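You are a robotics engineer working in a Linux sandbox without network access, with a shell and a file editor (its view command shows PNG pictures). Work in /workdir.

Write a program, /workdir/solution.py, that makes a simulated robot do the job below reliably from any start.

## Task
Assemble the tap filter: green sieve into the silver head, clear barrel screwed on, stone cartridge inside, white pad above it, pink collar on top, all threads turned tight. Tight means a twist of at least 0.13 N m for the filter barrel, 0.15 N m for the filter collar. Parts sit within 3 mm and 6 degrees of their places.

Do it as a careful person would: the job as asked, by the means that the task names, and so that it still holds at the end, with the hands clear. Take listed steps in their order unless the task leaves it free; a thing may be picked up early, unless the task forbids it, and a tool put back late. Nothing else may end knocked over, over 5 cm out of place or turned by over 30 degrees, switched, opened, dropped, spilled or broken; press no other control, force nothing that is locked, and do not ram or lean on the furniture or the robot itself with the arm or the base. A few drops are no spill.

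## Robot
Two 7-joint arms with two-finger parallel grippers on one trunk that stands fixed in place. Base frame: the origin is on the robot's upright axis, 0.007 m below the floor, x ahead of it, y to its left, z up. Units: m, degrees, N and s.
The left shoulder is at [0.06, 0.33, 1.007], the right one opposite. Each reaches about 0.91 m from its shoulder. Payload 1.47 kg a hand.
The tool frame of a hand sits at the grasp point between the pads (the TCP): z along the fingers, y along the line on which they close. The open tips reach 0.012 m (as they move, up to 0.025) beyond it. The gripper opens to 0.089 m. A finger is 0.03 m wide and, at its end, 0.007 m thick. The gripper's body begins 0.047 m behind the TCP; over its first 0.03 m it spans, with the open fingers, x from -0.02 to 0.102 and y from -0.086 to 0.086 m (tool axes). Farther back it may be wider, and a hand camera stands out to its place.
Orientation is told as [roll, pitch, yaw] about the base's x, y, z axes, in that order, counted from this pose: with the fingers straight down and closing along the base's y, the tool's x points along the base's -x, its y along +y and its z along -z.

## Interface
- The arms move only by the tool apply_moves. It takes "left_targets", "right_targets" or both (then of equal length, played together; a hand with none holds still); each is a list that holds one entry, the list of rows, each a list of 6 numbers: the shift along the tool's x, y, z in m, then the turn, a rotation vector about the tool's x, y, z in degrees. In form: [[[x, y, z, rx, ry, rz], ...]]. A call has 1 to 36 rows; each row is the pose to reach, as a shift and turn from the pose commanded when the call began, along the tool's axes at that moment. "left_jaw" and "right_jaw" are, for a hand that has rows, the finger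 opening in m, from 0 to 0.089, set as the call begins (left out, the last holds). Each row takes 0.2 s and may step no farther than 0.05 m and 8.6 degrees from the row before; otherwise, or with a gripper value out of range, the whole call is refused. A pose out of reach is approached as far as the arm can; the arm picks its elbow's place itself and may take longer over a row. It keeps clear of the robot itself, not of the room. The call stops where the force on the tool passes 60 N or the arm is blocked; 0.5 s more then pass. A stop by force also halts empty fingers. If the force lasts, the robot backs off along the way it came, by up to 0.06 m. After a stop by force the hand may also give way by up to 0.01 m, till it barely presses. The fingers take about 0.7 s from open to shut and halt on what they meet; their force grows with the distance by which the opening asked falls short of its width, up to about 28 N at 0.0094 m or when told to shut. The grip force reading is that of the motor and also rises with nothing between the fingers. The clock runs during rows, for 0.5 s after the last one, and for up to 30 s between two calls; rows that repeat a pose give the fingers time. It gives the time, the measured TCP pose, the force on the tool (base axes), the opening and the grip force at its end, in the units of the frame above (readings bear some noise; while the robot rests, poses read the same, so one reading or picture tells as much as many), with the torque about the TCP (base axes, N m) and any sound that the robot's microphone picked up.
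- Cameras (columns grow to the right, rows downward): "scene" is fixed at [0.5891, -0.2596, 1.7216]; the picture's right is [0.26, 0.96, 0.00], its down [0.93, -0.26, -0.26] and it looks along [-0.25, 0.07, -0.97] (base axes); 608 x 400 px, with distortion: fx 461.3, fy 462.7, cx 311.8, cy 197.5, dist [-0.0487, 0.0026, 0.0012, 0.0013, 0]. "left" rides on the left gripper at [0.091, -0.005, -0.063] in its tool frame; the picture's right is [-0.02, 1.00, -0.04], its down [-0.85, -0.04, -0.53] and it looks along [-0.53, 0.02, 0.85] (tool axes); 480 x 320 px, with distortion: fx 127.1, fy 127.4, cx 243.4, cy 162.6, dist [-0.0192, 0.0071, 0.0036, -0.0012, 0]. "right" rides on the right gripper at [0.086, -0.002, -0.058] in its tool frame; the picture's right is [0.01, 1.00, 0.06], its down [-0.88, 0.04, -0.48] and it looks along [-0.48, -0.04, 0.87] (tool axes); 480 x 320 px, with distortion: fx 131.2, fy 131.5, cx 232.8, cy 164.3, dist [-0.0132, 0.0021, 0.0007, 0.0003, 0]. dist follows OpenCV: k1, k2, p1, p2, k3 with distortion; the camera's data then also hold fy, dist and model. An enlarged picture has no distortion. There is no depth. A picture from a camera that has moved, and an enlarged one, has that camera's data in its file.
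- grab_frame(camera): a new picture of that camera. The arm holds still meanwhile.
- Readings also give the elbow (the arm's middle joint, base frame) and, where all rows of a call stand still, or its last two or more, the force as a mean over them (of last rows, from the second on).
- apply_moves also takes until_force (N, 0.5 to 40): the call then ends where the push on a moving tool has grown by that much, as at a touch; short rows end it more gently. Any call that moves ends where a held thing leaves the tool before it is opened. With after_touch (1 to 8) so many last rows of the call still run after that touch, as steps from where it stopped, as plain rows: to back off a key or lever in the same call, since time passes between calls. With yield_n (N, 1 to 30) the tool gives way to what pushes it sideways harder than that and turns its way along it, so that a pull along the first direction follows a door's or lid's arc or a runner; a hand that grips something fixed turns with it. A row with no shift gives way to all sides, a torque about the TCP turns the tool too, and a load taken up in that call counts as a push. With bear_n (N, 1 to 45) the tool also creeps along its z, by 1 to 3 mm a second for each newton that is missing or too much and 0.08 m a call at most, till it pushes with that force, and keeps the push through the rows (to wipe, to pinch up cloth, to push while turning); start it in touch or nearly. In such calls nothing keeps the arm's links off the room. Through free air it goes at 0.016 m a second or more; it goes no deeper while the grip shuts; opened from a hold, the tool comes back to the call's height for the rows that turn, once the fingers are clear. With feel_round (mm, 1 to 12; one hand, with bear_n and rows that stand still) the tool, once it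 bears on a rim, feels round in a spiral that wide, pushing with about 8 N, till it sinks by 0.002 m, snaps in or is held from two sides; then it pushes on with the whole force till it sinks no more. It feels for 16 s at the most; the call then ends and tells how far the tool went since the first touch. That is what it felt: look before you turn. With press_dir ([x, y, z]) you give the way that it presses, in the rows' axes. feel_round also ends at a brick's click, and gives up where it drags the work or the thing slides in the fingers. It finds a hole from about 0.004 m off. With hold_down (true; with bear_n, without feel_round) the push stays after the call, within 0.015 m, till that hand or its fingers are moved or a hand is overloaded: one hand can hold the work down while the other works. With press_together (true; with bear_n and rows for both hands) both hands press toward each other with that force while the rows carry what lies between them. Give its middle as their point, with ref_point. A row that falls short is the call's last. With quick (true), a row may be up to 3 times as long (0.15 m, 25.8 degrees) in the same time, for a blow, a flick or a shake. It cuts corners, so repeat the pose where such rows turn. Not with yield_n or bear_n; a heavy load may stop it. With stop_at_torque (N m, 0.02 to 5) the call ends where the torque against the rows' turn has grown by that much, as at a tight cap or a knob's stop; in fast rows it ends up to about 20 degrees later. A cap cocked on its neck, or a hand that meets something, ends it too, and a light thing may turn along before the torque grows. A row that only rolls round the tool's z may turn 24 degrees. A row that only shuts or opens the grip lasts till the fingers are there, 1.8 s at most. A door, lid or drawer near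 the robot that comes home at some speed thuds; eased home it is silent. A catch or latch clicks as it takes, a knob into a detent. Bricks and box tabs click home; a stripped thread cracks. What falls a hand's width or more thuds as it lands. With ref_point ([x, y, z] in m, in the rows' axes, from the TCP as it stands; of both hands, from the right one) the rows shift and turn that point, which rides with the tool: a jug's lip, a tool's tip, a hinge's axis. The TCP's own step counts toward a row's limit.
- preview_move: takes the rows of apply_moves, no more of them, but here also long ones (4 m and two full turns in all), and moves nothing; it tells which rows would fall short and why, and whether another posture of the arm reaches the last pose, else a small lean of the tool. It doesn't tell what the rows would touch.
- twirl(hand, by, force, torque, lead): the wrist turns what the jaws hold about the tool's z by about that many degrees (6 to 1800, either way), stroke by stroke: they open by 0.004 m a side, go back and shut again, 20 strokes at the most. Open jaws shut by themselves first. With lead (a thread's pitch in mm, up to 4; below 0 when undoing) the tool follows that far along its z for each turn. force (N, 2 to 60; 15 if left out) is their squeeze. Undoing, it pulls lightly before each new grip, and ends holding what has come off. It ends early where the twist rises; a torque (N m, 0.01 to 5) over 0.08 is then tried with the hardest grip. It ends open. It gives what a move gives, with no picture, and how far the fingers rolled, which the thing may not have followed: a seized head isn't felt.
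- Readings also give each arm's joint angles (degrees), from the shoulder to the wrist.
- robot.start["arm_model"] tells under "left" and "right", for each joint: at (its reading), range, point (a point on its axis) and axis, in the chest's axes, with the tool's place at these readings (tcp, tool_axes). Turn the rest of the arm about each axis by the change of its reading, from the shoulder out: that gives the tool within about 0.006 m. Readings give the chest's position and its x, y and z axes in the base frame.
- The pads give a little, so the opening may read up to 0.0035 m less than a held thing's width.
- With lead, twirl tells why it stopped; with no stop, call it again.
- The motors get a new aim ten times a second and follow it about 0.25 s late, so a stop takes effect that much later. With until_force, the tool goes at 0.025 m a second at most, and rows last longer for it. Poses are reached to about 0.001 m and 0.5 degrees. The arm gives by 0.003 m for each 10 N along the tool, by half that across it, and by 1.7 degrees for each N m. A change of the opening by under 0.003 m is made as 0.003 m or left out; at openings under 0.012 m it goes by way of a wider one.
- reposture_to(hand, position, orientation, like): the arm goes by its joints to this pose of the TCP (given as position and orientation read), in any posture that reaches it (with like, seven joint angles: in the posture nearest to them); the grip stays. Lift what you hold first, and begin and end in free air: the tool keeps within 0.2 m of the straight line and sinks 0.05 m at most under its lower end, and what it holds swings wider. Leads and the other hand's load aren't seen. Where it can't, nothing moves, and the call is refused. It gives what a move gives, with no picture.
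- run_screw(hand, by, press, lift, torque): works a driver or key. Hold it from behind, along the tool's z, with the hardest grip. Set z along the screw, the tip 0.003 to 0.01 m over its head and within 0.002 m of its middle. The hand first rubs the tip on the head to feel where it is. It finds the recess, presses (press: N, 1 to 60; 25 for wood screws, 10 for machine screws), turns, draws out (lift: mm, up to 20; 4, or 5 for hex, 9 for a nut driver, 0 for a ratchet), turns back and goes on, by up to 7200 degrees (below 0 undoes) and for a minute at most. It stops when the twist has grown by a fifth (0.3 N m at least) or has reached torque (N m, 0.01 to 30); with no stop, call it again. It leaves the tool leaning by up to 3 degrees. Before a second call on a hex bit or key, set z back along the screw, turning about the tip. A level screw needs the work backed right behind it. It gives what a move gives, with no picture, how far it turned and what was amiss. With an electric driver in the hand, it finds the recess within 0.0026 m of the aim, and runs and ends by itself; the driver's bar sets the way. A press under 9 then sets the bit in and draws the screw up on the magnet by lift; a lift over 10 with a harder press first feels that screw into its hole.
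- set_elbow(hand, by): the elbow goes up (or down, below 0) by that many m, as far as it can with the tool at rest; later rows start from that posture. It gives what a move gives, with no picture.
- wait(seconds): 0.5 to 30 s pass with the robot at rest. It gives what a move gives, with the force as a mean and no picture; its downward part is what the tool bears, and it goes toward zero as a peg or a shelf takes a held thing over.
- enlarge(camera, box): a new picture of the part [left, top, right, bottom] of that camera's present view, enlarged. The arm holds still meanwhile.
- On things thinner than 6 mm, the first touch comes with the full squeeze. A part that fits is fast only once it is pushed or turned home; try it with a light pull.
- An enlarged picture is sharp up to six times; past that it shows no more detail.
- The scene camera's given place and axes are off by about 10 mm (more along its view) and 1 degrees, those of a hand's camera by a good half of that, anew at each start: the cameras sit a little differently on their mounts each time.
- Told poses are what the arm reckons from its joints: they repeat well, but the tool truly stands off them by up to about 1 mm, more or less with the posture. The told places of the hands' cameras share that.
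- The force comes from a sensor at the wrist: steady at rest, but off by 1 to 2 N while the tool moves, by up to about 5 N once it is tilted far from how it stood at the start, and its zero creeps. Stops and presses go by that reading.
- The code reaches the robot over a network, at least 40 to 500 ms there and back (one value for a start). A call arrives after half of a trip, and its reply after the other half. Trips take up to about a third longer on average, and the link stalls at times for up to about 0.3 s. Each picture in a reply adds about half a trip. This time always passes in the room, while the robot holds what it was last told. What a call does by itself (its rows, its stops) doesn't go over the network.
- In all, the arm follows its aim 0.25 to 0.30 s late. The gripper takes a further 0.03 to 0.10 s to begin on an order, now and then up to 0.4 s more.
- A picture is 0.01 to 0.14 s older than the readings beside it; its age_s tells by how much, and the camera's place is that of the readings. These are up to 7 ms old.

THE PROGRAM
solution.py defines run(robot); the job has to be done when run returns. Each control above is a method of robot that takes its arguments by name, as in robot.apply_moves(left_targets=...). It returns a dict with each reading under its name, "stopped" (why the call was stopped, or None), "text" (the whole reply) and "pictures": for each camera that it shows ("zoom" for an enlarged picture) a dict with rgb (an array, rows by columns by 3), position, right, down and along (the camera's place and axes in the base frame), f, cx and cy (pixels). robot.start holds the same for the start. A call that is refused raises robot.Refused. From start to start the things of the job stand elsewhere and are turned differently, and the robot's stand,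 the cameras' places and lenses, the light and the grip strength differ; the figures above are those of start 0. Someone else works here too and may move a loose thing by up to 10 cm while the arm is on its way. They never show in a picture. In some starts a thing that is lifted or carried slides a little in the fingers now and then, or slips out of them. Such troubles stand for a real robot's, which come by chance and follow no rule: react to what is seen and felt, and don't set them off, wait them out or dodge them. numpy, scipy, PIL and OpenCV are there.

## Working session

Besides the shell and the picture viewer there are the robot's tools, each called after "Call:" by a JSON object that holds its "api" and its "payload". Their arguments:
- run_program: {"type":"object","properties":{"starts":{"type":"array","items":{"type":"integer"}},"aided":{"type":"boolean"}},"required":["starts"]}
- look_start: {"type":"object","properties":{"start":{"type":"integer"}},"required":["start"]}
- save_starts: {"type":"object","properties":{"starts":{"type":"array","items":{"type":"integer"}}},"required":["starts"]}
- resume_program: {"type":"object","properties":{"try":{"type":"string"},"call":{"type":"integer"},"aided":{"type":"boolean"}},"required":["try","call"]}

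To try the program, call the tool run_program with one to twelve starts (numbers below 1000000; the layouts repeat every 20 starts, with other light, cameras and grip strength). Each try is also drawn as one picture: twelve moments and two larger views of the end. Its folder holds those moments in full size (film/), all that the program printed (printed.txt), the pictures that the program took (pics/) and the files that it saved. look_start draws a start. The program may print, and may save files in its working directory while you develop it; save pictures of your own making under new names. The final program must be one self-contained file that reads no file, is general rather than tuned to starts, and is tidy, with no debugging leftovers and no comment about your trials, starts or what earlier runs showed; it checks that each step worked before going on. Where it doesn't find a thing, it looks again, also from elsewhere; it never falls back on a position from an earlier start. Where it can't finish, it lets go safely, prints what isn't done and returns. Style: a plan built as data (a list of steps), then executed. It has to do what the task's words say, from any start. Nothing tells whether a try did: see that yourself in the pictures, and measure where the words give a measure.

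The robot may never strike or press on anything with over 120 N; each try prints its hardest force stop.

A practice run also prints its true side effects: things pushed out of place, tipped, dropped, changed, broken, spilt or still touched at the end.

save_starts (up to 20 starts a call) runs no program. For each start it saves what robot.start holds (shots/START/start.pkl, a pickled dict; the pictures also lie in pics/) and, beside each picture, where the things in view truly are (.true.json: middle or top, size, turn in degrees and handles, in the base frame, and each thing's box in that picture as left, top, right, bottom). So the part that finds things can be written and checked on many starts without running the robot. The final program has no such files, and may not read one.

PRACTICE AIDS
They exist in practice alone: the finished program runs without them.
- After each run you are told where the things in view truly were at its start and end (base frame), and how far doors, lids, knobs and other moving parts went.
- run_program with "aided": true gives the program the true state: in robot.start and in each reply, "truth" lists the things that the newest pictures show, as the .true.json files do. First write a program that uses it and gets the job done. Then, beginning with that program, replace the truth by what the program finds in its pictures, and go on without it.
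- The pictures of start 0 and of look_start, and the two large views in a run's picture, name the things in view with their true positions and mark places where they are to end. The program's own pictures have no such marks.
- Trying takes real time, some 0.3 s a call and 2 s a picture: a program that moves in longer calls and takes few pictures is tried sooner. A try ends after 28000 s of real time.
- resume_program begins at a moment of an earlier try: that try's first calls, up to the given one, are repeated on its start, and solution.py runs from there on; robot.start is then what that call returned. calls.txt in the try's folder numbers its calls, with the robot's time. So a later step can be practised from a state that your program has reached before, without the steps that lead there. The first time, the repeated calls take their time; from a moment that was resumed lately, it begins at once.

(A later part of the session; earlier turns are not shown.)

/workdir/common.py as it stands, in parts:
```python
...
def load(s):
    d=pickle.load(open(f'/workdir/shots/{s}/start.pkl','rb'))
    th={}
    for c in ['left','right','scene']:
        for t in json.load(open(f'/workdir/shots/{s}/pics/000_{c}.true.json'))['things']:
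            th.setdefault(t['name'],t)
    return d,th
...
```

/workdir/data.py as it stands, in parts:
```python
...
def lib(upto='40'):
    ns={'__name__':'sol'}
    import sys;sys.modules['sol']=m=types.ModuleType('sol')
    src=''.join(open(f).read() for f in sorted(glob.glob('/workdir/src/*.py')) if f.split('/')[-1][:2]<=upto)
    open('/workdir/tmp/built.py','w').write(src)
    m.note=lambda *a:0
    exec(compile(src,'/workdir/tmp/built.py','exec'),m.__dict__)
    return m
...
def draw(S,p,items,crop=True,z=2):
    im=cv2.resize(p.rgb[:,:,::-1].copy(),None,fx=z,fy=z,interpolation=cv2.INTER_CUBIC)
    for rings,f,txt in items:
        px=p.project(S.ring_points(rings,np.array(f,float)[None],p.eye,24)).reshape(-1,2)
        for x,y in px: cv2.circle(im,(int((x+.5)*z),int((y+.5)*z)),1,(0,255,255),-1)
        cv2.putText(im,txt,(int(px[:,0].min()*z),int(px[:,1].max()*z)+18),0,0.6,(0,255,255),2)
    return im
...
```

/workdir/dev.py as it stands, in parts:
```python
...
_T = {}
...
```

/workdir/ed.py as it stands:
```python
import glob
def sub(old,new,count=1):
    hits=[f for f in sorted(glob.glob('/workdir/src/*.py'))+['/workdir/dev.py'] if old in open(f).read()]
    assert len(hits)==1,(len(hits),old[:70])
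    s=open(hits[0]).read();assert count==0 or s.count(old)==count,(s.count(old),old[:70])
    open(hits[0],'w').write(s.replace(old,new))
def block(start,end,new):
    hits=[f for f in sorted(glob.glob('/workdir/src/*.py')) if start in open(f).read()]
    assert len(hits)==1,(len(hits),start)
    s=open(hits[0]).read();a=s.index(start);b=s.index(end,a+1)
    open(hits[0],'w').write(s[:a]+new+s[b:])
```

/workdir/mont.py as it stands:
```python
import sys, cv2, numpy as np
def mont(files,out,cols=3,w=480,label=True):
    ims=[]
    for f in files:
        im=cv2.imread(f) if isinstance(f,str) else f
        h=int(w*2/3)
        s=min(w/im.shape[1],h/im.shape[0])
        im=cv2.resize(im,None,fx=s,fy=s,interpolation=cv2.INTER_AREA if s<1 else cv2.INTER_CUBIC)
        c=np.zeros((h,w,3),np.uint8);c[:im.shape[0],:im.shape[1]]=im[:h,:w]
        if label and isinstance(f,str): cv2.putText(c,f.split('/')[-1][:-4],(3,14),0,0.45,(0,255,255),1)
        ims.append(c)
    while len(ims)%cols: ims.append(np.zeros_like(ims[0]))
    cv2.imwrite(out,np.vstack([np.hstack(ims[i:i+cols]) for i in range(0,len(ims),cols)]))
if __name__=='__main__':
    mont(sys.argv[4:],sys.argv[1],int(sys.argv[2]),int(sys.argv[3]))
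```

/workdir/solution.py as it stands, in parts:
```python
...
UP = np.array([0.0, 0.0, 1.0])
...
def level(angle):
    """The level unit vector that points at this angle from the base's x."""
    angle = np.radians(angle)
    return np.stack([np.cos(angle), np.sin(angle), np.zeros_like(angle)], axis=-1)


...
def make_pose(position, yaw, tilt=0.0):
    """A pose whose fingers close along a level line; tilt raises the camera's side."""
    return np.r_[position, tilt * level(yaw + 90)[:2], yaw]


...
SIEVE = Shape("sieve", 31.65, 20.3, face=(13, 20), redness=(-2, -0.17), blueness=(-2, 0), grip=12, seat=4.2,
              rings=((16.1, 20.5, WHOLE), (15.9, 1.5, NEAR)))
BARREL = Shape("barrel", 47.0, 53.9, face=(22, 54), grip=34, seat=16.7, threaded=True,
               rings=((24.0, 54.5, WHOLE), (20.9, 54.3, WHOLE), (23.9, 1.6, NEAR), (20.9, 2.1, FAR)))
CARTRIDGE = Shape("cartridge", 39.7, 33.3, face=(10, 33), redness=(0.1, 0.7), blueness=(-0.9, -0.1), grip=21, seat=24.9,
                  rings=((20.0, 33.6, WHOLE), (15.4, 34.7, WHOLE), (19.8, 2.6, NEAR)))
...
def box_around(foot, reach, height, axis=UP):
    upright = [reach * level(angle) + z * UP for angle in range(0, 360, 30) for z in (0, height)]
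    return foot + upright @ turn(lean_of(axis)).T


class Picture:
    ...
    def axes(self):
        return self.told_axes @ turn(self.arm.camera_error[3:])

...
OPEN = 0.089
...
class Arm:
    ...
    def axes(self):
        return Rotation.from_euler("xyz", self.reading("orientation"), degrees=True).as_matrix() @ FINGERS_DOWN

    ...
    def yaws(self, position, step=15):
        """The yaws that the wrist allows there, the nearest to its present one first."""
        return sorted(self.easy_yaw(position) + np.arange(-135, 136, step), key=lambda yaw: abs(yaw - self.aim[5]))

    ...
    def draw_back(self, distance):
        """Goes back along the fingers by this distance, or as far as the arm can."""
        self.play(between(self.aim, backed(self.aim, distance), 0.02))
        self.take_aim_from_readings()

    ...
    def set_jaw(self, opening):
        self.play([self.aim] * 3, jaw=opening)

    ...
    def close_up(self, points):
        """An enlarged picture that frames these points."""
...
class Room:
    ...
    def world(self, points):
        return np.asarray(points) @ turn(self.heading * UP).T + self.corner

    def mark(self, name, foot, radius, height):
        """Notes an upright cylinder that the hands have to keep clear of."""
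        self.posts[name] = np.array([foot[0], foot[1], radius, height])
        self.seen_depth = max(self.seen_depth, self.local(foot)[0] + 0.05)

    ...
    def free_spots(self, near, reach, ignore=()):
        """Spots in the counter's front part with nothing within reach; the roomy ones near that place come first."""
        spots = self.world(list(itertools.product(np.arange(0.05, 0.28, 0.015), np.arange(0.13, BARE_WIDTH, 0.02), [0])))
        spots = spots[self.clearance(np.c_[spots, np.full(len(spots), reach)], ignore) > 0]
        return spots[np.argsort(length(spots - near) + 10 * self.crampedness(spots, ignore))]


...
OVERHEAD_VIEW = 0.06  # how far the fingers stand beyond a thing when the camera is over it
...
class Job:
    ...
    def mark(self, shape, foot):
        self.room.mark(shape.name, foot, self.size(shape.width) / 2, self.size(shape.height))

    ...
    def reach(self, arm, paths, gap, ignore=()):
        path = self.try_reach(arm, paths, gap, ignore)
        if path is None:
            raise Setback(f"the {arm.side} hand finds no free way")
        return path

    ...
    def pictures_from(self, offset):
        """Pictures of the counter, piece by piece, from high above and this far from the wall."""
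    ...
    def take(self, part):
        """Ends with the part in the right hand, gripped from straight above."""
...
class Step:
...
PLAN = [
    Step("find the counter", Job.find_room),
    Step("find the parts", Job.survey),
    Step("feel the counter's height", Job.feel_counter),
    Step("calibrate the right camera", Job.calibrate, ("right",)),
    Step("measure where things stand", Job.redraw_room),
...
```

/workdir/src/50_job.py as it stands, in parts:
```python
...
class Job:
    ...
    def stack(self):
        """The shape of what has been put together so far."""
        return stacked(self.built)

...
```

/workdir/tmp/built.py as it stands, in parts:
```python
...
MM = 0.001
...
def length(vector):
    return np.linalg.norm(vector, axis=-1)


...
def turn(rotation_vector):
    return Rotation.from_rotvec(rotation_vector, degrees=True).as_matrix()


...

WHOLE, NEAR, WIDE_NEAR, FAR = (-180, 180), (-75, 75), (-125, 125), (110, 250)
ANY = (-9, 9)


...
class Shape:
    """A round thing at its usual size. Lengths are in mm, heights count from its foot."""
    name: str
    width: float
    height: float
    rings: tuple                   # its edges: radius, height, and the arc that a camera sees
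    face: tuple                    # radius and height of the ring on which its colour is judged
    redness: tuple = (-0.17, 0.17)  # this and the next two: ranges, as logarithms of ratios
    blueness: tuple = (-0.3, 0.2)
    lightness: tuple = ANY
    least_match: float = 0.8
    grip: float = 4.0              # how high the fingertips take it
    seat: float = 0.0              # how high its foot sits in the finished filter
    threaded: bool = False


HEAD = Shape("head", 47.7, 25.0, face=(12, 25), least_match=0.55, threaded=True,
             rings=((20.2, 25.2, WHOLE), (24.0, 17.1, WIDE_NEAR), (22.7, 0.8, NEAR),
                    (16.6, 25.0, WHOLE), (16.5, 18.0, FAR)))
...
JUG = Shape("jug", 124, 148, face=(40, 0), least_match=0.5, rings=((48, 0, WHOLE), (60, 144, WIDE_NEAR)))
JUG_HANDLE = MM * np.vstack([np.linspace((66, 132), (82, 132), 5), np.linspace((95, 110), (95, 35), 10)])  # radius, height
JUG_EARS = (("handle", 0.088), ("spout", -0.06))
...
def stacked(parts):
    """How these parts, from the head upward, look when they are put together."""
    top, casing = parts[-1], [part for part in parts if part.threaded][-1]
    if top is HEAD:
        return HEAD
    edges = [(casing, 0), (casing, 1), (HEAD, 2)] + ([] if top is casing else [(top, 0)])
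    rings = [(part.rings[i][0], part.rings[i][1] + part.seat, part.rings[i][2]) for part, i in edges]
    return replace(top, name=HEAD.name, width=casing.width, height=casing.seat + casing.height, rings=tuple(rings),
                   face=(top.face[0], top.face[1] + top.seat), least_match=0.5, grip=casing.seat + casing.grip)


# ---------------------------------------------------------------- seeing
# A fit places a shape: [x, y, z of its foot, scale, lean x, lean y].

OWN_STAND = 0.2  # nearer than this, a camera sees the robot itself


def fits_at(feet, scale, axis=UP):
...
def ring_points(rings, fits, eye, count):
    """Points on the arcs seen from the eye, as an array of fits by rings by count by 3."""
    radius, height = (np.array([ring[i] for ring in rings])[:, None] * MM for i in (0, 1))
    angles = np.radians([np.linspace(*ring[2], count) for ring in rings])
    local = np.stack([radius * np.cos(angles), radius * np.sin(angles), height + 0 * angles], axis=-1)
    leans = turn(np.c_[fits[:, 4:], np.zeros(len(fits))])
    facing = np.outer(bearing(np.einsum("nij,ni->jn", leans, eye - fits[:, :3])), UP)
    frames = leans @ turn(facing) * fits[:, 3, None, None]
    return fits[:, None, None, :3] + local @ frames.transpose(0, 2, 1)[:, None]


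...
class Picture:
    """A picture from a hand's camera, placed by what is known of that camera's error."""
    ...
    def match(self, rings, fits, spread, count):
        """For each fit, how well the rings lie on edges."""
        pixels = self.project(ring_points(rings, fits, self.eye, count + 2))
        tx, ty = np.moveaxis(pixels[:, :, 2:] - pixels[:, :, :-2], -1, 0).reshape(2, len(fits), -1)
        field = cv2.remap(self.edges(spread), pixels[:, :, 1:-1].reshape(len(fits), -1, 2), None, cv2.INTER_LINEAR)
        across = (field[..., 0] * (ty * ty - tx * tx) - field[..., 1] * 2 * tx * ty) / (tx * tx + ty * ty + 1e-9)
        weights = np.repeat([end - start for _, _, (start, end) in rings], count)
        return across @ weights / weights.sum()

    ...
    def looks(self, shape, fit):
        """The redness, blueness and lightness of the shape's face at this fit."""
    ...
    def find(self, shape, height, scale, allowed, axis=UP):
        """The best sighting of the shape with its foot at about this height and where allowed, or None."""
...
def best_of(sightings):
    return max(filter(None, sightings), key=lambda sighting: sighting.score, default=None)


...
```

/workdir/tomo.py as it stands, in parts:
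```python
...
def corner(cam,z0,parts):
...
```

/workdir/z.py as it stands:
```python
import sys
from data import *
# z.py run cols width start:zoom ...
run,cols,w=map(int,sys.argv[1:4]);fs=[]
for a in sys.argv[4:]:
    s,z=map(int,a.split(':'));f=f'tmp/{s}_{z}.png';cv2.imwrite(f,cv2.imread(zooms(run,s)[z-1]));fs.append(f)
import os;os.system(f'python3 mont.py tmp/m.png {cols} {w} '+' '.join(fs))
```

View /workdir/tmp/m.png

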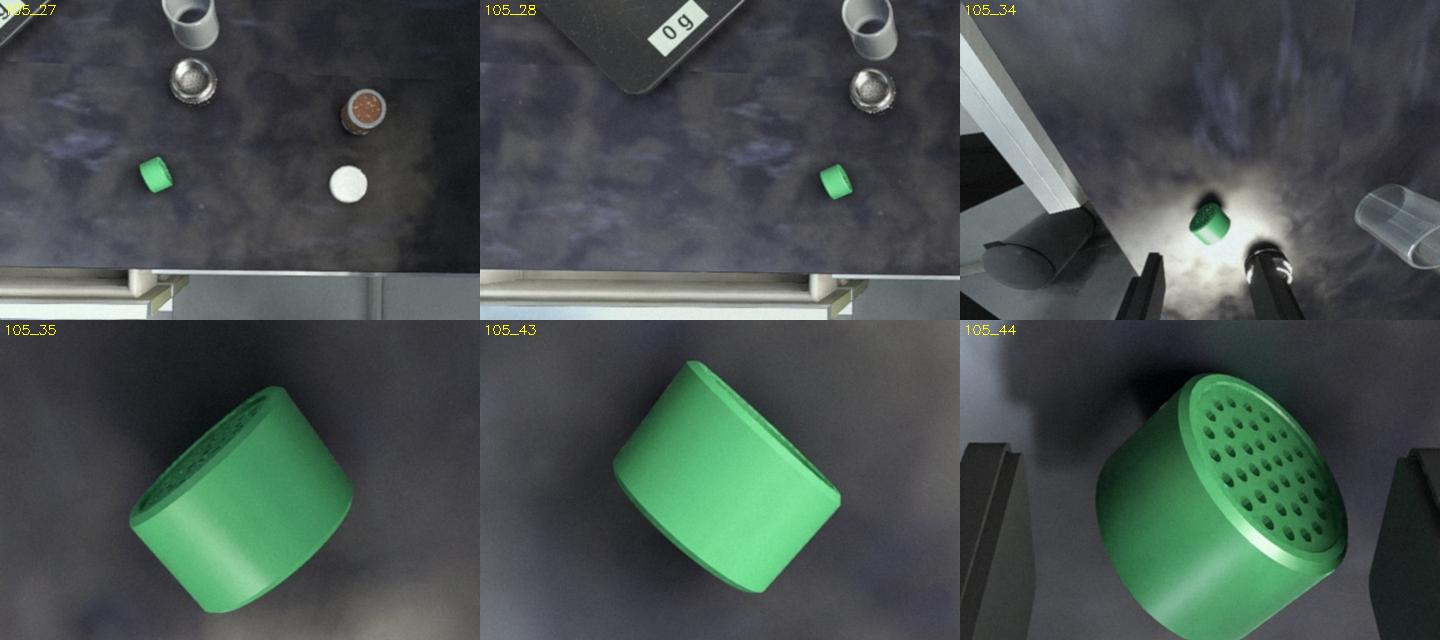

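```bash
cd /workdir && python3 z.py 44 3 480 105:24 105:25 105:52 105:60 105:68 105:69 && cat exp/drop.py
```

```text
def note(*a): pass
def run(robot):
    R=dict(robot.start);T={}
    def truth():
        r=robot.grab_frame(camera='right')
        for t in r['truth']: T[t['name'].split()[-1]]=t
    class A(Arm):
        def __init__(s): s.robot,s.side,s.readings,s.load=robot,'right',R,None;s.aim=pose_of(s.position,s.axes,200)
    a=A();truth();h=np.array(T['head']['centre']);z0=T['head']['foot_top_z'][0]
    for height,tilt in ((0.02,0),(0.03,0),(0.03,20),(0.03,20),(0.035,-20),(0.045,15),(0.045,0),(0.06,10),(0.06,0),(0.1,0)):
        h=np.array(T['head']['centre']);foot=np.r_[h[:2],z0]
        a.move(make_pose(foot+0.12*UP,200),jaw=0.07);a.move(make_pose(foot+0.072*UP,200));a.set_jaw(0.034)
        a.move(placing(np.array([0,0,0.072]),foot+height*UP,200,tilt))
        a.play([a.aim]*5,jaw=0.089);a.draw_back(0.06);truth()
        h2=np.array(T['head']['centre'])
        print(height,tilt,'moved',((h2-h)*1e3).round(),'tilt',T['head']['tilt'],'sieve',((np.array(T['sieve']['centre'])-h2)*1e3).round(),T['sieve']['tilt'])
        if T['head']['tilt']>20: break
```

View /workdir/tmp/m.png

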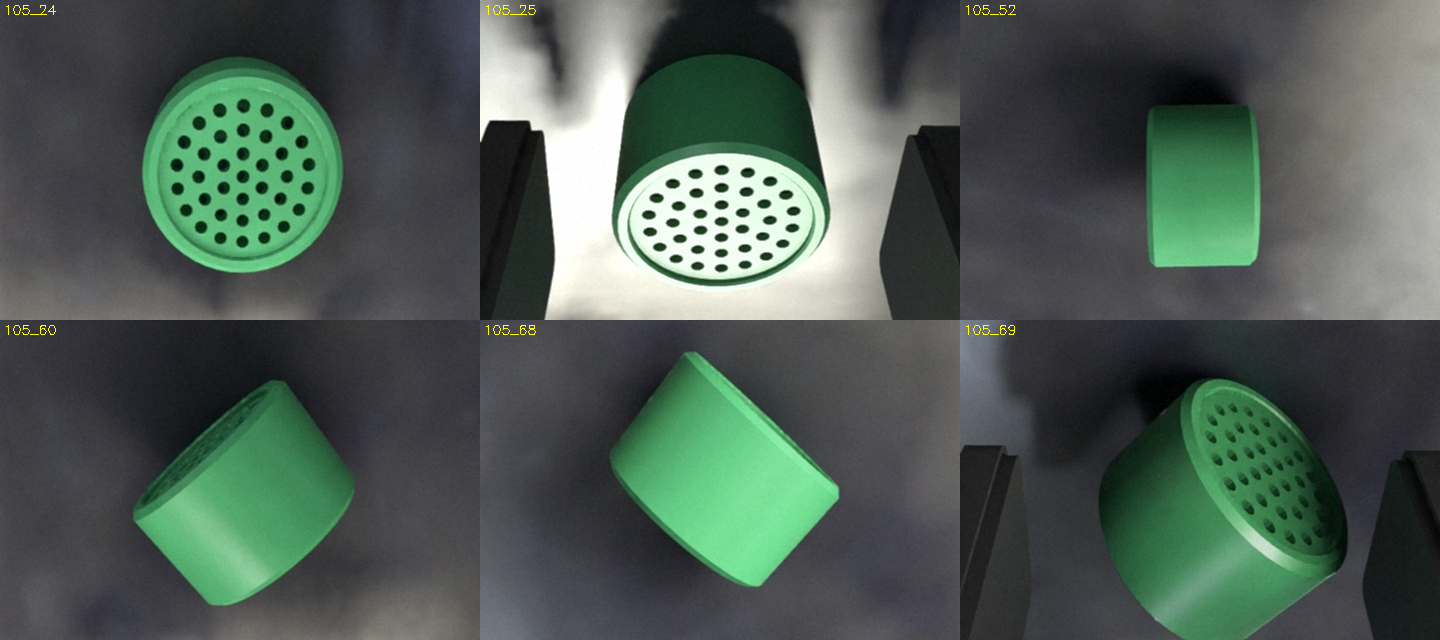

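```bash
cd /workdir && python3 - <<'EOF'
import glob,re
for d in sorted(glob.glob('runs/0[234]*_start*')):
    try: L=open(d+'/log.txt').read().splitlines()
    except: continue
    T={int(l.split()[0]):float(l.split()[1]) for l in open(d+'/calls.txt') if l[0].isdigit()}
    last=None
    for l in L:
        m=re.search(r'pick (\w+) (\w+) call (\d+)',l)
        if m: last=m
        m=re.search(r'call (\d+) (\w+) STOPPED (.*)left the tool',l)
        if m and last: print(d[5:],last[1],'calls after pick',int(m[1])-int(last[3]),'dt',round(T[int(m[1])]-T[int(last[3])],1),m[3][:20], [round(T[i]-T[i-1],1) for i in range(int(last[3])+1,int(m[1])+1)][-7:])
EOF
```

```text
026_start64 cartridge calls after pick 6 dt 8.7 stopped in row 3 (ri [1.1, 3.6, 0.1, 1.0, 1.4, 1.5]
026_start66 head calls after pick 7 dt 9.6 stopped in row 3 (ri [0.9, 3.6, 0.1, 0.9, 1.6, 1.1, 1.4]
039_start73 cartridge calls after pick 8 dt 12.6 stopped in row 5 (ri [0.3, 1.3, 3.8, 0.2, 1.9, 1.4, 1.6]
039_start73 collar calls after pick 5 dt 8.9 stopped in row 2 (ri [1.2, 4.2, 0.2, 1.9, 1.4]
040_start89 head calls after pick 6 dt 10.7 stopped in row 6 (ri [1.0, 4.0, 0.1, 1.7, 2.1, 1.8]
041_start98 head calls after pick 9 dt 13.1 stopped in row 10 (r [1.3, 1.2, 3.6, 0.1, 1.7, 1.2, 2.6]
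043_start98 head calls after pick 8 dt 13.2 stopped in row 6 (ri [0.1, 2.0, 3.6, 0.1, 1.7, 1.2, 2.4]
043_start98 cartridge calls after pick 8 dt 12.4 stopped in row 4 (ri [0.1, 1.3, 4.4, 0.0, 1.7, 1.2, 1.7]
043_start98 cartridge calls after pick 7 dt 9.4 stopped in row 3 (ri [1.4, 0.0, 1.3, 3.6, 0.1, 1.7, 1.3]
044_start105 sieve calls after pick 8 dt 12.6 stopped in row 7 (ri [0.1, 2.0, 3.6, 0.1, 1.6, 1.3, 2.1]
044_start108 cartridge calls after pick 7 dt 10.4 stopped in row 3 (ri [1.5, 0.2, 1.3, 3.7, 0.2, 1.9, 1.6]
044_start108 cartridge calls after pick 6 dt 9.5 stopped in row 4 (ri [1.1, 3.8, 0.1, 1.9, 1.3, 1.3]
```

```bash
cd /workdir && cat > exp/lay.py <<'EOF'

import pickle
def lay(job, part, rng):
    job.take(part); arm, room = job.right, job.room
    def paths():
        for spot in room.free_spots(room.world([0.15, rng.uniform(0.2, 0.5), 0]), 0.06):
            for yaw in rng.permutation(arm.yaws(spot)):
                yield [make_pose(spot + 0.05 * UP, yaw, 68)]
    job.reach(arm, paths(), 0.08)
    arm.load = None; arm.set_jaw(0.089); arm.draw_back(0.07)
    return arm.position + 0.07 * arm.axes[:, 2]
def collect(job):
    rng = np.random.default_rng(int(job.room.corner[2] * 1e6)); out = dict(over=[], cam=job.right.camera_error, scale=job.scale)
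    arm = job.right
    for part in (SIEVE, CARTRIDGE, BARREL):
        at = lay(job, part, rng); job.room.mark(part.name, at, 0.04, 0.05)
        for k in range(2):
            foot = job.room.foot(part.name)
            job.reach(arm, ([make_pose(foot + 0.1 * UP + OVERHEAD_VIEW * level(yaw), yaw)] for yaw in arm.yaws(foot)[8 * k:]), OPEN)
            p = arm.close_up(box_around(foot, 0.08, 0.05)); out["over"].append((part.name, p.data, copy.deepcopy(_T)))
            t = _T[part.name]; job.room.mark(part.name, t["centre"], 0.035, 0.05)
        print(part.name, "rolled", ((np.array(t["centre"]) - at)[:2] * 1e3).round(), "tilt", t["tilt"])
    out["survey"] = [p.data for p in job.pictures_from(0.34)]; out["T"] = copy.deepcopy(_T); out["room"] = vars(job.room)
    pickle.dump(out, open("lay.pkl", "wb"))
PLAN[5:] = [Step("collect", collect)]
TRIES_PER_STEP = 1
EOF
cat src/*.py dev.py exp/lay.py > solution.py
```

```text
(no output)
```

Call:
{"api": "run_program", "payload": {"starts": [104,106,107,103], "aided": true}}

```text
start 104: the program ran to its end; ended at 164 s after 128 calls; force stops 0; side effects: none; picture: runs/045_start104/film.png
truly, at the start (base frame, m): filter head middle [0.598, -0.181, 0.752], turned 126.0 degrees; filter sieve middle [0.451, -0.128, 0.75], turned 116.0 degrees; stone cartridge middle [0.547, -0.289, 0.756], turned -3.0 degrees; filter pad middle [0.473, -0.325, 0.745], turned -117.0 degrees; filter barrel middle [0.617, 0.001, 0.766], turned -74.0 degrees; filter collar middle [0.49, -0.491, 0.752], turned -160.0 degrees; kitchen scale tare button middle [0.633, 0.2, 0.759], slid to -0.0 (shut 0.0, open 0.002); dial middle [0.743, -0.042, 0.788], turned to 0.0 degrees (shut 0.0, open 355.0); kitchen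 timer middle [0.743, -0.042, 0.757], turned -117.0 degrees; kitchen scale middle [0.734, 0.185, 0.749], turned -131.0 degrees
truly, at the end (base frame, m): filter head middle [0.598, -0.181, 0.752], turned 126.0 degrees; filter sieve middle [0.532, -0.185, 0.75], turned 7.0 degrees; stone cartridge middle [0.614, -0.279, 0.756], turned 8.0 degrees; filter pad middle [0.473, -0.325, 0.745], turned -117.0 degrees; filter barrel middle [0.713, -0.213, 0.763], turned -124.0 degrees; filter collar middle [0.49, -0.491, 0.752], turned -160.0 degrees
truly, parts that move: kitchen scale tare button slides from 0 (shut) to 2 (open) mm: -0 at the start, -0 to -0 on the way, -0 at the end; dial turns from 0 (shut) to 355 (open) degrees: 0 at the start, 0 to 0 on the way, 0 at the end; rice cooker heat dial turns from 210 (shut) to 0 (open) degrees: 210 at the start, 210 to 210 on the way, 210 at the end; food cupboard door turns from 0 (shut) to 88 (open) degrees: 0 at the start, 0 to 0 on the way, 0 at the end; top drawer slides from 0 (shut) to 380 (open) mm: 0 at the start, 0 to 0 on the way, 0 at the end; middle drawer slides from 0 (shut) to 380 (open) mm: 54.6 at the start, 54.6 to 54.6 on the way, 54.6 at the end
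sieve rolled [ 15. -51.] tilt 0
cartridge rolled [47. -8.] tilt 0
barrel rolled [13. -7.] tilt 90
The tap filter is assembled.

start 106: the program ran to its end; ended at 221 s after 180 calls; force stops 0; side effects: none; picture: runs/045_start106/film.png
truly, at the start (base frame, m): filter head middle [0.644, 0.165, 0.753], turned -54.0 degrees; filter sieve middle [0.46, 0.121, 0.751], turned -179.0 degrees; stone cartridge middle [0.536, 0.029, 0.757], turned -126.0 degrees; filter pad middle [0.526, -0.113, 0.746], turned 86.0 degrees; filter barrel middle [0.513, 0.128, 0.767], turned 155.0 degrees; filter collar middle [0.663, -0.05, 0.754], turned 60.0 degrees; kitchen scale tare button middle [0.59, 0.342, 0.76], slid to -0.0 (shut 0.0, open 0.002); kitchen scale middle [0.69, 0.366, 0.75], turned -109.0 degrees; measuring jug middle [0.8, -0.074, 0.813], turned -87.0 degrees; top drawer middle [0.55, 0.339, 0.611], slid to 0.0267 (shut 0.0, open 0.38)
truly, at the end (base frame, m): filter head middle [0.644, 0.165, 0.753], turned -54.0 degrees; filter sieve middle [0.637, 0.102, 0.751], turned 65.0 degrees; stone cartridge middle [0.674, -0.143, 0.76], turned -142.0 degrees; filter pad middle [0.526, -0.113, 0.746], turned 86.0 degrees; filter barrel middle [0.571, 0.038, 0.764], turned -179.0 degrees; filter collar middle [0.663, -0.05, 0.754], turned 60.0 degrees; measuring jug middle [0.8, -0.074, 0.813], turned -87.0 degrees
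truly, parts that move: kitchen scale tare button slides from 0 (shut) to 2 (open) mm: -0 at the start, -0 to -0 on the way, -0 at the end; top drawer slides from 0 (shut) to 380 (open) mm: 26.7 at the start, 26.7 to 26.7 on the way, 26.7 at the end; food cupboard door turns from 0 (shut) to 88 (open) degrees: 0 at the start, 0 to 0 on the way, 0 at the end; dial turns from 0 (shut) to 355 (open) degrees: 0 at the start, 0 to 0 on the way, 0 at the end; rice cooker heat dial turns from 210 (shut) to 0 (open) degrees: 210 at the start, 210 to 210 on the way, 210 at the end
sieve rolled [15. 28.] tilt 0
cartridge rolled [29.  4.] tilt 90
barrel rolled [-17.  13.] tilt 90
The tap filter is assembled.

start 107: the program ran to its end; ended at 225 s after 159 calls; force stops 0; side effects: none; picture: runs/045_start107/film.png
truly, at the start (base frame, m): filter head middle [0.756, 0.067, 0.758], turned 33.0 degrees; filter sieve middle [0.624, -0.014, 0.756], turned -128.0 degrees; stone cartridge middle [0.717, -0.131, 0.762], turned 41.0 degrees; filter pad middle [0.631, 0.055, 0.752], turned 52.0 degrees; filter barrel middle [0.601, -0.142, 0.772], turned 168.0 degrees; filter collar middle [0.855, -0.267, 0.759], turned -33.0 degrees
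truly, at the end (base frame, m): filter head middle [0.756, 0.067, 0.758], turned 33.0 degrees; filter sieve middle [0.68, -0.072, 0.756], turned 137.0 degrees; stone cartridge middle [0.739, -0.192, 0.765], turned 145.0 degrees; filter pad middle [0.631, 0.055, 0.752], turned 52.0 degrees; filter barrel middle [0.777, -0.118, 0.769], turned 60.0 degrees; filter collar middle [0.855, -0.267, 0.759], turned -33.0 degrees
truly, parts that move: food cupboard door turns from 0 (shut) to 88 (open) degrees: 0 at the start, 0 to 0 on the way, 0 at the end; dial turns from 0 (shut) to 355 (open) degrees: 0 at the start, 0 to 0 on the way, 0 at the end; rice cooker heat dial turns from 210 (shut) to 0 (open) degrees: 210 at the start, 210 to 210 on the way, 210 at the end; kitchen scale tare button slides from 0 (shut) to 2 (open) mm: -0 at the start, -0 to -0 on the way, -0 at the end; top drawer slides from 0 (shut) to 380 (open) mm: 0 at the start, 0 to 0 on the way, 0 at the end; middle drawer slides from 0 (shut) to 380 (open) mm: 0 at the start, 0 to 0 on the way, 0 at the end
sieve rolled [28. -8.] tilt 0
cartridge rolled [ 26. -15.] tilt 90
barrel rolled [  1. -31.] tilt 90
The tap filter is assembled.

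start 103: the program ran to its end; ended at 191 s after 134 calls; force stops 0; side effects: none; picture: runs/045_start103/film.png
truly, at the start (base frame, m): filter head middle [0.553, 0.112, 0.769], turned 63.0 degrees; filter sieve middle [0.601, -0.261, 0.767], turned 49.0 degrees; stone cartridge middle [0.448, -0.351, 0.773], turned -84.0 degrees; filter pad middle [0.509, -0.083, 0.762], turned 91.0 degrees; filter barrel middle [0.413, -0.229, 0.784], turned 120.0 degrees; filter collar middle [0.479, -0.018, 0.77], turned 162.0 degrees; dial middle [0.655, -0.024, 0.805], turned to 0.0 degrees (shut 0.0, open 355.0); measuring jug middle [0.696, -0.159, 0.829], turned -39.0 degrees; kitchen timer middle [0.655, -0.024, 0.774], turned -71.0 degrees
truly, at the end (base frame, m): filter head middle [0.553, 0.112, 0.769], turned 63.0 degrees; filter sieve middle [0.541, -0.284, 0.767], turned -23.0 degrees; stone cartridge middle [0.503, -0.184, 0.776], turned -167.0 degrees; filter pad middle [0.509, -0.083, 0.762], turned 91.0 degrees; filter barrel middle [0.654, -0.279, 0.78], turned 95.0 degrees; filter collar middle [0.479, -0.018, 0.77], turned 162.0 degrees; measuring jug middle [0.696, -0.159, 0.829], turned -39.0 degrees; dial middle [0.655, -0.024, 0.805], turned to 0.0 degrees (shut 0.0, open 355.0); kitchen timer middle [0.655, -0.024, 0.774], turned -71.0 degrees
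truly, parts that move: dial turns from 0 (shut) to 355 (open) degrees: 0 at the start, 0 to 0 on the way, 0 at the end; food cupboard door turns from 0 (shut) to 88 (open) degrees: 0 at the start, 0 to 0 on the way, 0 at the end; rice cooker heat dial turns from 210 (shut) to 0 (open) degrees: 210 at the start, 210 to 210 on the way, 210 at the end; kitchen scale tare button slides from 0 (shut) to 2 (open) mm: -0 at the start, -0 to -0 on the way, -0 at the end; top drawer slides from 0 (shut) to 380 (open) mm: 0 at the start, 0 to 0 on the way, 0 at the end; middle drawer slides from 0 (shut) to 380 (open) mm: 68.3 at the start, 68.3 to 68.3 on the way, 68.3 at the end
sieve rolled [ 11. -45.] tilt 0
cartridge rolled [-28.  -6.] tilt 90
barrel rolled [19.  0.] tilt 90
The tap filter is assembled.
```

```bash
cd /workdir && cp -r src tmp/src_044 && python3 - <<'EOF'
from ed import *
sub('''WHOLE, NEAR, WIDE_NEAR, FAR = (-180, 180), (-75, 75), (-125, 125), (110, 250)
''','''WHOLE, NEAR, WIDE_NEAR, FAR = (-180, 180), (-75, 75), (-125, 125), (110, 250)
FLANKS = ((-85, -85), (85, 85))
''')
sub('''    face: tuple                    # radius and height of the ring on which its colour is judged
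''','''    walls: tuple                   # its upright sides: radius, and the heights between which they run
    face: tuple                    # radius and height of the ring on which its colour is judged
''')
block('HEAD = Shape("head"','JUG_HANDLE =','''HEAD = Shape("head", 47.7, 25.0, threaded=True,
             rings=((20.2, 25.2, WHOLE), (24.0, 17.1, WIDE_NEAR), (22.7, 0.8, NEAR),
                    (16.6, 25.0, WHOLE), (16.5, 18.0, FAR)),
             walls=((23.9, 0, 17),), face=(12, 25), least_match=0.55)
SIEVE = Shape("sieve", 31.65, 20.3, grip=12, seat=4.2,
              rings=((16.1, 20.5, WHOLE), (15.9, 1.5, NEAR)),
              walls=((15.8, 0, 20.3),), face=(13, 20), redness=(-2, -0.17), blueness=(-2, 0))
BARREL = Shape("barrel", 47.0, 53.9, grip=34, seat=16.7, threaded=True,
               rings=((24.0, 54.5, WHOLE), (20.9, 54.3, WHOLE), (23.9, 1.6, NEAR), (20.9, 2.1, FAR)),
               walls=((23.9, 0, 54.3),), face=(22, 54))
CARTRIDGE = Shape("cartridge", 39.7, 33.3, grip=21, seat=24.9,
                  rings=((20.0, 33.6, WHOLE), (15.4, 34.7, WHOLE), (19.8, 2.6, NEAR)),
                  walls=((19.9, 0, 33.6),), face=(10, 33), redness=(0.1, 0.7), blueness=(-0.9, -0.1))
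PAD = Shape("pad", 39.5, 10.9, grip=1.5, seat=58.2,
            rings=((19.8, 10.8, WHOLE), (19.7, 2.3, NEAR)),
            walls=((19.8, 0, 10.9),), face=(13, 11), lightness=(0.2, 9), least_match=1.35)
COLLAR = Shape("collar", 54.2, 26.0, seat=61.5, threaded=True,
               rings=((27.6, 13.7, WHOLE), (8.1, 25.9, WHOLE), (13.0, 27.3, WHOLE), (27.8, 2.2, NEAR)),
               walls=((27.6, 0, 14),), face=(21, 14), redness=(0.08, 0.85), blueness=(-0.15, 0.5))
TIMER = Shape("timer", 64, 58, rings=((31.5, 48, WHOLE), (31.5, 37, NEAR)),
              walls=(), face=(20, 52), redness=(0.7, 9), blueness=ANY, least_match=0.6)
JUG = Shape("jug", 124, 148, rings=((48, 0, WHOLE), (60, 144, WIDE_NEAR)),
            walls=(), face=(40, 0), least_match=0.5)
''')
block('''    return replace(top, name=HEAD.name''','''grip=casing.seat + casing.grip)''','''    walls = [(radius, low + part.seat, high + part.seat)
             for part in parts if part.threaded for radius, low, high in part.walls]
    return replace(top, name=HEAD.name, width=casing.width, height=casing.seat + casing.height,
                   rings=tuple(rings), walls=tuple(walls), face=(top.face[0], top.face[1] + top.seat),
                   least_match=0.5, ''')
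sub('''grip=casing.seat + casing.grip)
''','''grip=casing.seat + casing.grip)


def on_its_side(shape):
    """How the shape looks when it has fallen over: its straight flanks show, and half of each rim."""
    rims = [(radius, height, NEAR) for radius, *heights in shape.walls for height in heights]
    flanks = [(radius, tuple(heights), flank) for radius, *heights in shape.walls for flank in FLANKS]
    return replace(shape, rings=(*rims, *flanks), face=(shape.width / 4, shape.height / 2), least_match=0.3)
''')
sub('''    radius, height = (np.array([ring[i] for ring in rings])[:, None] * MM for i in (0, 1))
    angles = np.radians([np.linspace(*ring[2], count) for ring in rings])
    local = np.stack([radius * np.cos(angles), radius * np.sin(angles), height + 0 * angles], axis=-1)
''','''    radius, height, angle = (np.linspace(*np.transpose([np.resize(ring[i], 2) for ring in rings]), count, axis=1)
                             for i in range(3))
    local = MM * (radius[..., None] * level(angle) + height[..., None] * UP)
''')
sub('np.repeat([end - start for','np.repeat([max(end - start, 120) for')
EOF
cat > y1.py <<'EOF'
import pickle,time
from data import *
S=lib('50');MM=S.MM
from dataclasses import replace
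ims=[]
def lying(p,shape,z0,scale,allowed):
    o=S.on_its_side(shape);o=replace(o,redness=S.ANY,blueness=S.ANY,lightness=S.ANY)
    return o,S.best_of(p.find(o,z0+shape.width/2*MM*scale,scale,allowed,S.level(a)) for a in range(0,180,10))
by={p.name:p for p in S.PARTS}
for s in (103,104,106,107):
    D=pickle.load(open(f'runs/045_start{s}/lay.pkl','rb'))
    arm=types.SimpleNamespace(camera_error=D['cam'],calibrated=True);z0=D['room']['corner'][2]
    for i,(n,data,T) in enumerate(D['over']):
        p=S.Picture(arm,data);c=np.r_[T[n]['centre'][:2],z0];al=lambda f:S.length(f-c)<0.12
        t=time.time();st=p.find(replace(by[n],least_match=0.3),z0,D['scale'],al);o,ly=lying(p,by[n],z0,D['scale'],al)
        items=[]
        if ly:
            ax=S.turn(np.r_[ly.fit[4:],0])@S.UP;mid=ly.fit[:3]+ax*by[n].height/2*MM*D['scale'];items.append((o.rings,ly.fit,'%.2f'%ly.score))
        print(s,n,T[n]['tilt'],'stand',st and round(st.score,2),'lie',ly and (round(ly.score,2),((mid-c)[:2]*1e3).round(),round(ly.fit[3]/D['scale'],2),np.round(p.looks(o,ly.fit),2)),'%.1fs'%(time.time()-t))
        if i%2: f=f'tmp/y{s}_{i}.png';cv2.imwrite(f,draw(S,p,items));ims.append(f)
import os;os.system('python3 mont.py tmp/m.png 3 480 '+' '.join(ims))
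EOF
python3 y1.py
```

```text
103 sieve 0 stand 1.72 lie (np.float64(0.58), array([-2., -4.]), np.float64(1.05), array([-0.55, -0.41,  1.04], dtype=float32)) 1.5s
103 sieve 0 stand 1.64 lie (np.float64(0.64), array([0., 0.]), np.float64(1.03), array([-0.59, -0.4 ,  0.93], dtype=float32)) 1.5s
103 cartridge 90 stand 0.61 lie (np.float64(1.26), array([-1., -0.]), np.float64(0.99), array([ 0.28, -0.39,  1.01], dtype=float32)) 1.5s
103 cartridge 90 stand 0.52 lie (np.float64(1.44), array([-1., -0.]), np.float64(0.99), array([ 0.29, -0.39,  1.06], dtype=float32)) 1.5s
103 barrel 90 stand 0.34 lie (np.float64(1.11), array([-0., -0.]), np.float64(0.99), array([ 0.01, -0.08,  1.65], dtype=float32)) 1.5s
103 barrel 90 stand 0.32 lie (np.float64(1.1), array([ 0., -1.]), np.float64(0.99), array([ 0.01, -0.06,  1.26], dtype=float32)) 1.5s
104 sieve 0 stand 1.73 lie (np.float64(0.71), array([72.,  3.]), np.float64(1.07), array([ 0.02, -0.07,  0.7 ], dtype=float32)) 1.4s
104 sieve 0 stand 1.64 lie (np.float64(0.83), array([  13., -116.]), np.float64(0.93), array([ 0.26, -0.29,  0.03], dtype=float32)) 1.5s
104 cartridge 0 stand 1.32 lie (np.float64(0.61), array([-14.,  90.]), np.float64(1.0), array([-0.01, -0.07,  0.85], dtype=float32)) 1.6s
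104 cartridge 0 stand 1.38 lie (np.float64(0.7), array([-118.,  -46.]), np.float64(0.93), array([-0.01, -0.08,  0.84], dtype=float32)) 1.5s
104 barrel 90 stand 0.41 lie (np.float64(1.04), array([-1.,  1.]), np.float64(0.98), array([-0.06, -0.05,  0.76], dtype=float32)) 1.5s
104 barrel 90 stand 0.53 lie (np.float64(1.15), array([-0.,  1.]), np.float64(0.99), array([-0.04, -0.07,  1.23], dtype=float32)) 1.7s
106 sieve 0 stand 1.37 lie (np.float64(0.56), array([ 1., -3.]), np.float64(1.03), array([-0.53, -0.31,  0.86], dtype=float32)) 1.6s
106 sieve 0 stand 1.6 lie (np.float64(0.76), array([ 4., 67.]), np.float64(1.02), array([ 0.04, -0.  ,  0.3 ], dtype=float32)) 1.6s
106 cartridge 90 stand 0.57 lie (np.float64(1.28), array([0., 0.]), np.float64(0.99), array([ 0.33, -0.29,  0.48], dtype=float32)) 1.6s
106 cartridge 90 stand 0.48 lie (np.float64(1.42), array([-0.,  0.]), np.float64(0.99), array([ 0.32, -0.32,  0.61], dtype=float32)) 1.7s
106 barrel 90 stand 0.61 lie (np.float64(1.44), array([-1., -0.]), np.float64(1.0), array([-0.03, -0.03,  0.94], dtype=float32)) 1.7s
106 barrel 90 stand 0.33 lie (np.float64(1.57), array([-0., -1.]), np.float64(1.0), array([-0.03, -0.03,  1.03], dtype=float32)) 1.6s
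107 sieve 0 stand 1.55 lie (np.float64(0.79), array([-43., 117.]), np.float64(0.93), array([ 0.03, -0.13,  0.69], dtype=float32)) 1.6s
107 sieve 0 stand 1.72 lie (np.float64(0.59), array([1., 1.]), np.float64(1.04), array([-0.55, -0.43,  0.5 ], dtype=float32)) 1.6s
107 cartridge 90 stand 0.58 lie (np.float64(1.12), array([-0., -1.]), np.float64(0.98), array([ 0.39, -0.24,  0.66], dtype=float32)) 1.5s
107 cartridge 90 stand 0.54 lie (np.float64(1.05), array([-0., -0.]), np.float64(0.96), array([ 0.41, -0.26,  0.57], dtype=float32)) 1.6s
107 barrel 90 stand 0.33 lie (np.float64(1.66), array([-0., -0.]), np.float64(1.0), array([ 0.  , -0.04,  0.68], dtype=float32)) 1.5s
107 barrel 90 stand 0.32 lie (np.float64(1.67), array([ 0., -0.]), np.float64(1.0), array([ 0.  , -0.04,  0.67], dtype=float32)) 1.7s[ WARN:0@3.251] global loadsave.cpp:1063 imwrite_ Unsupported depth image for selected encoder is fallbacked to CV_8U.
```

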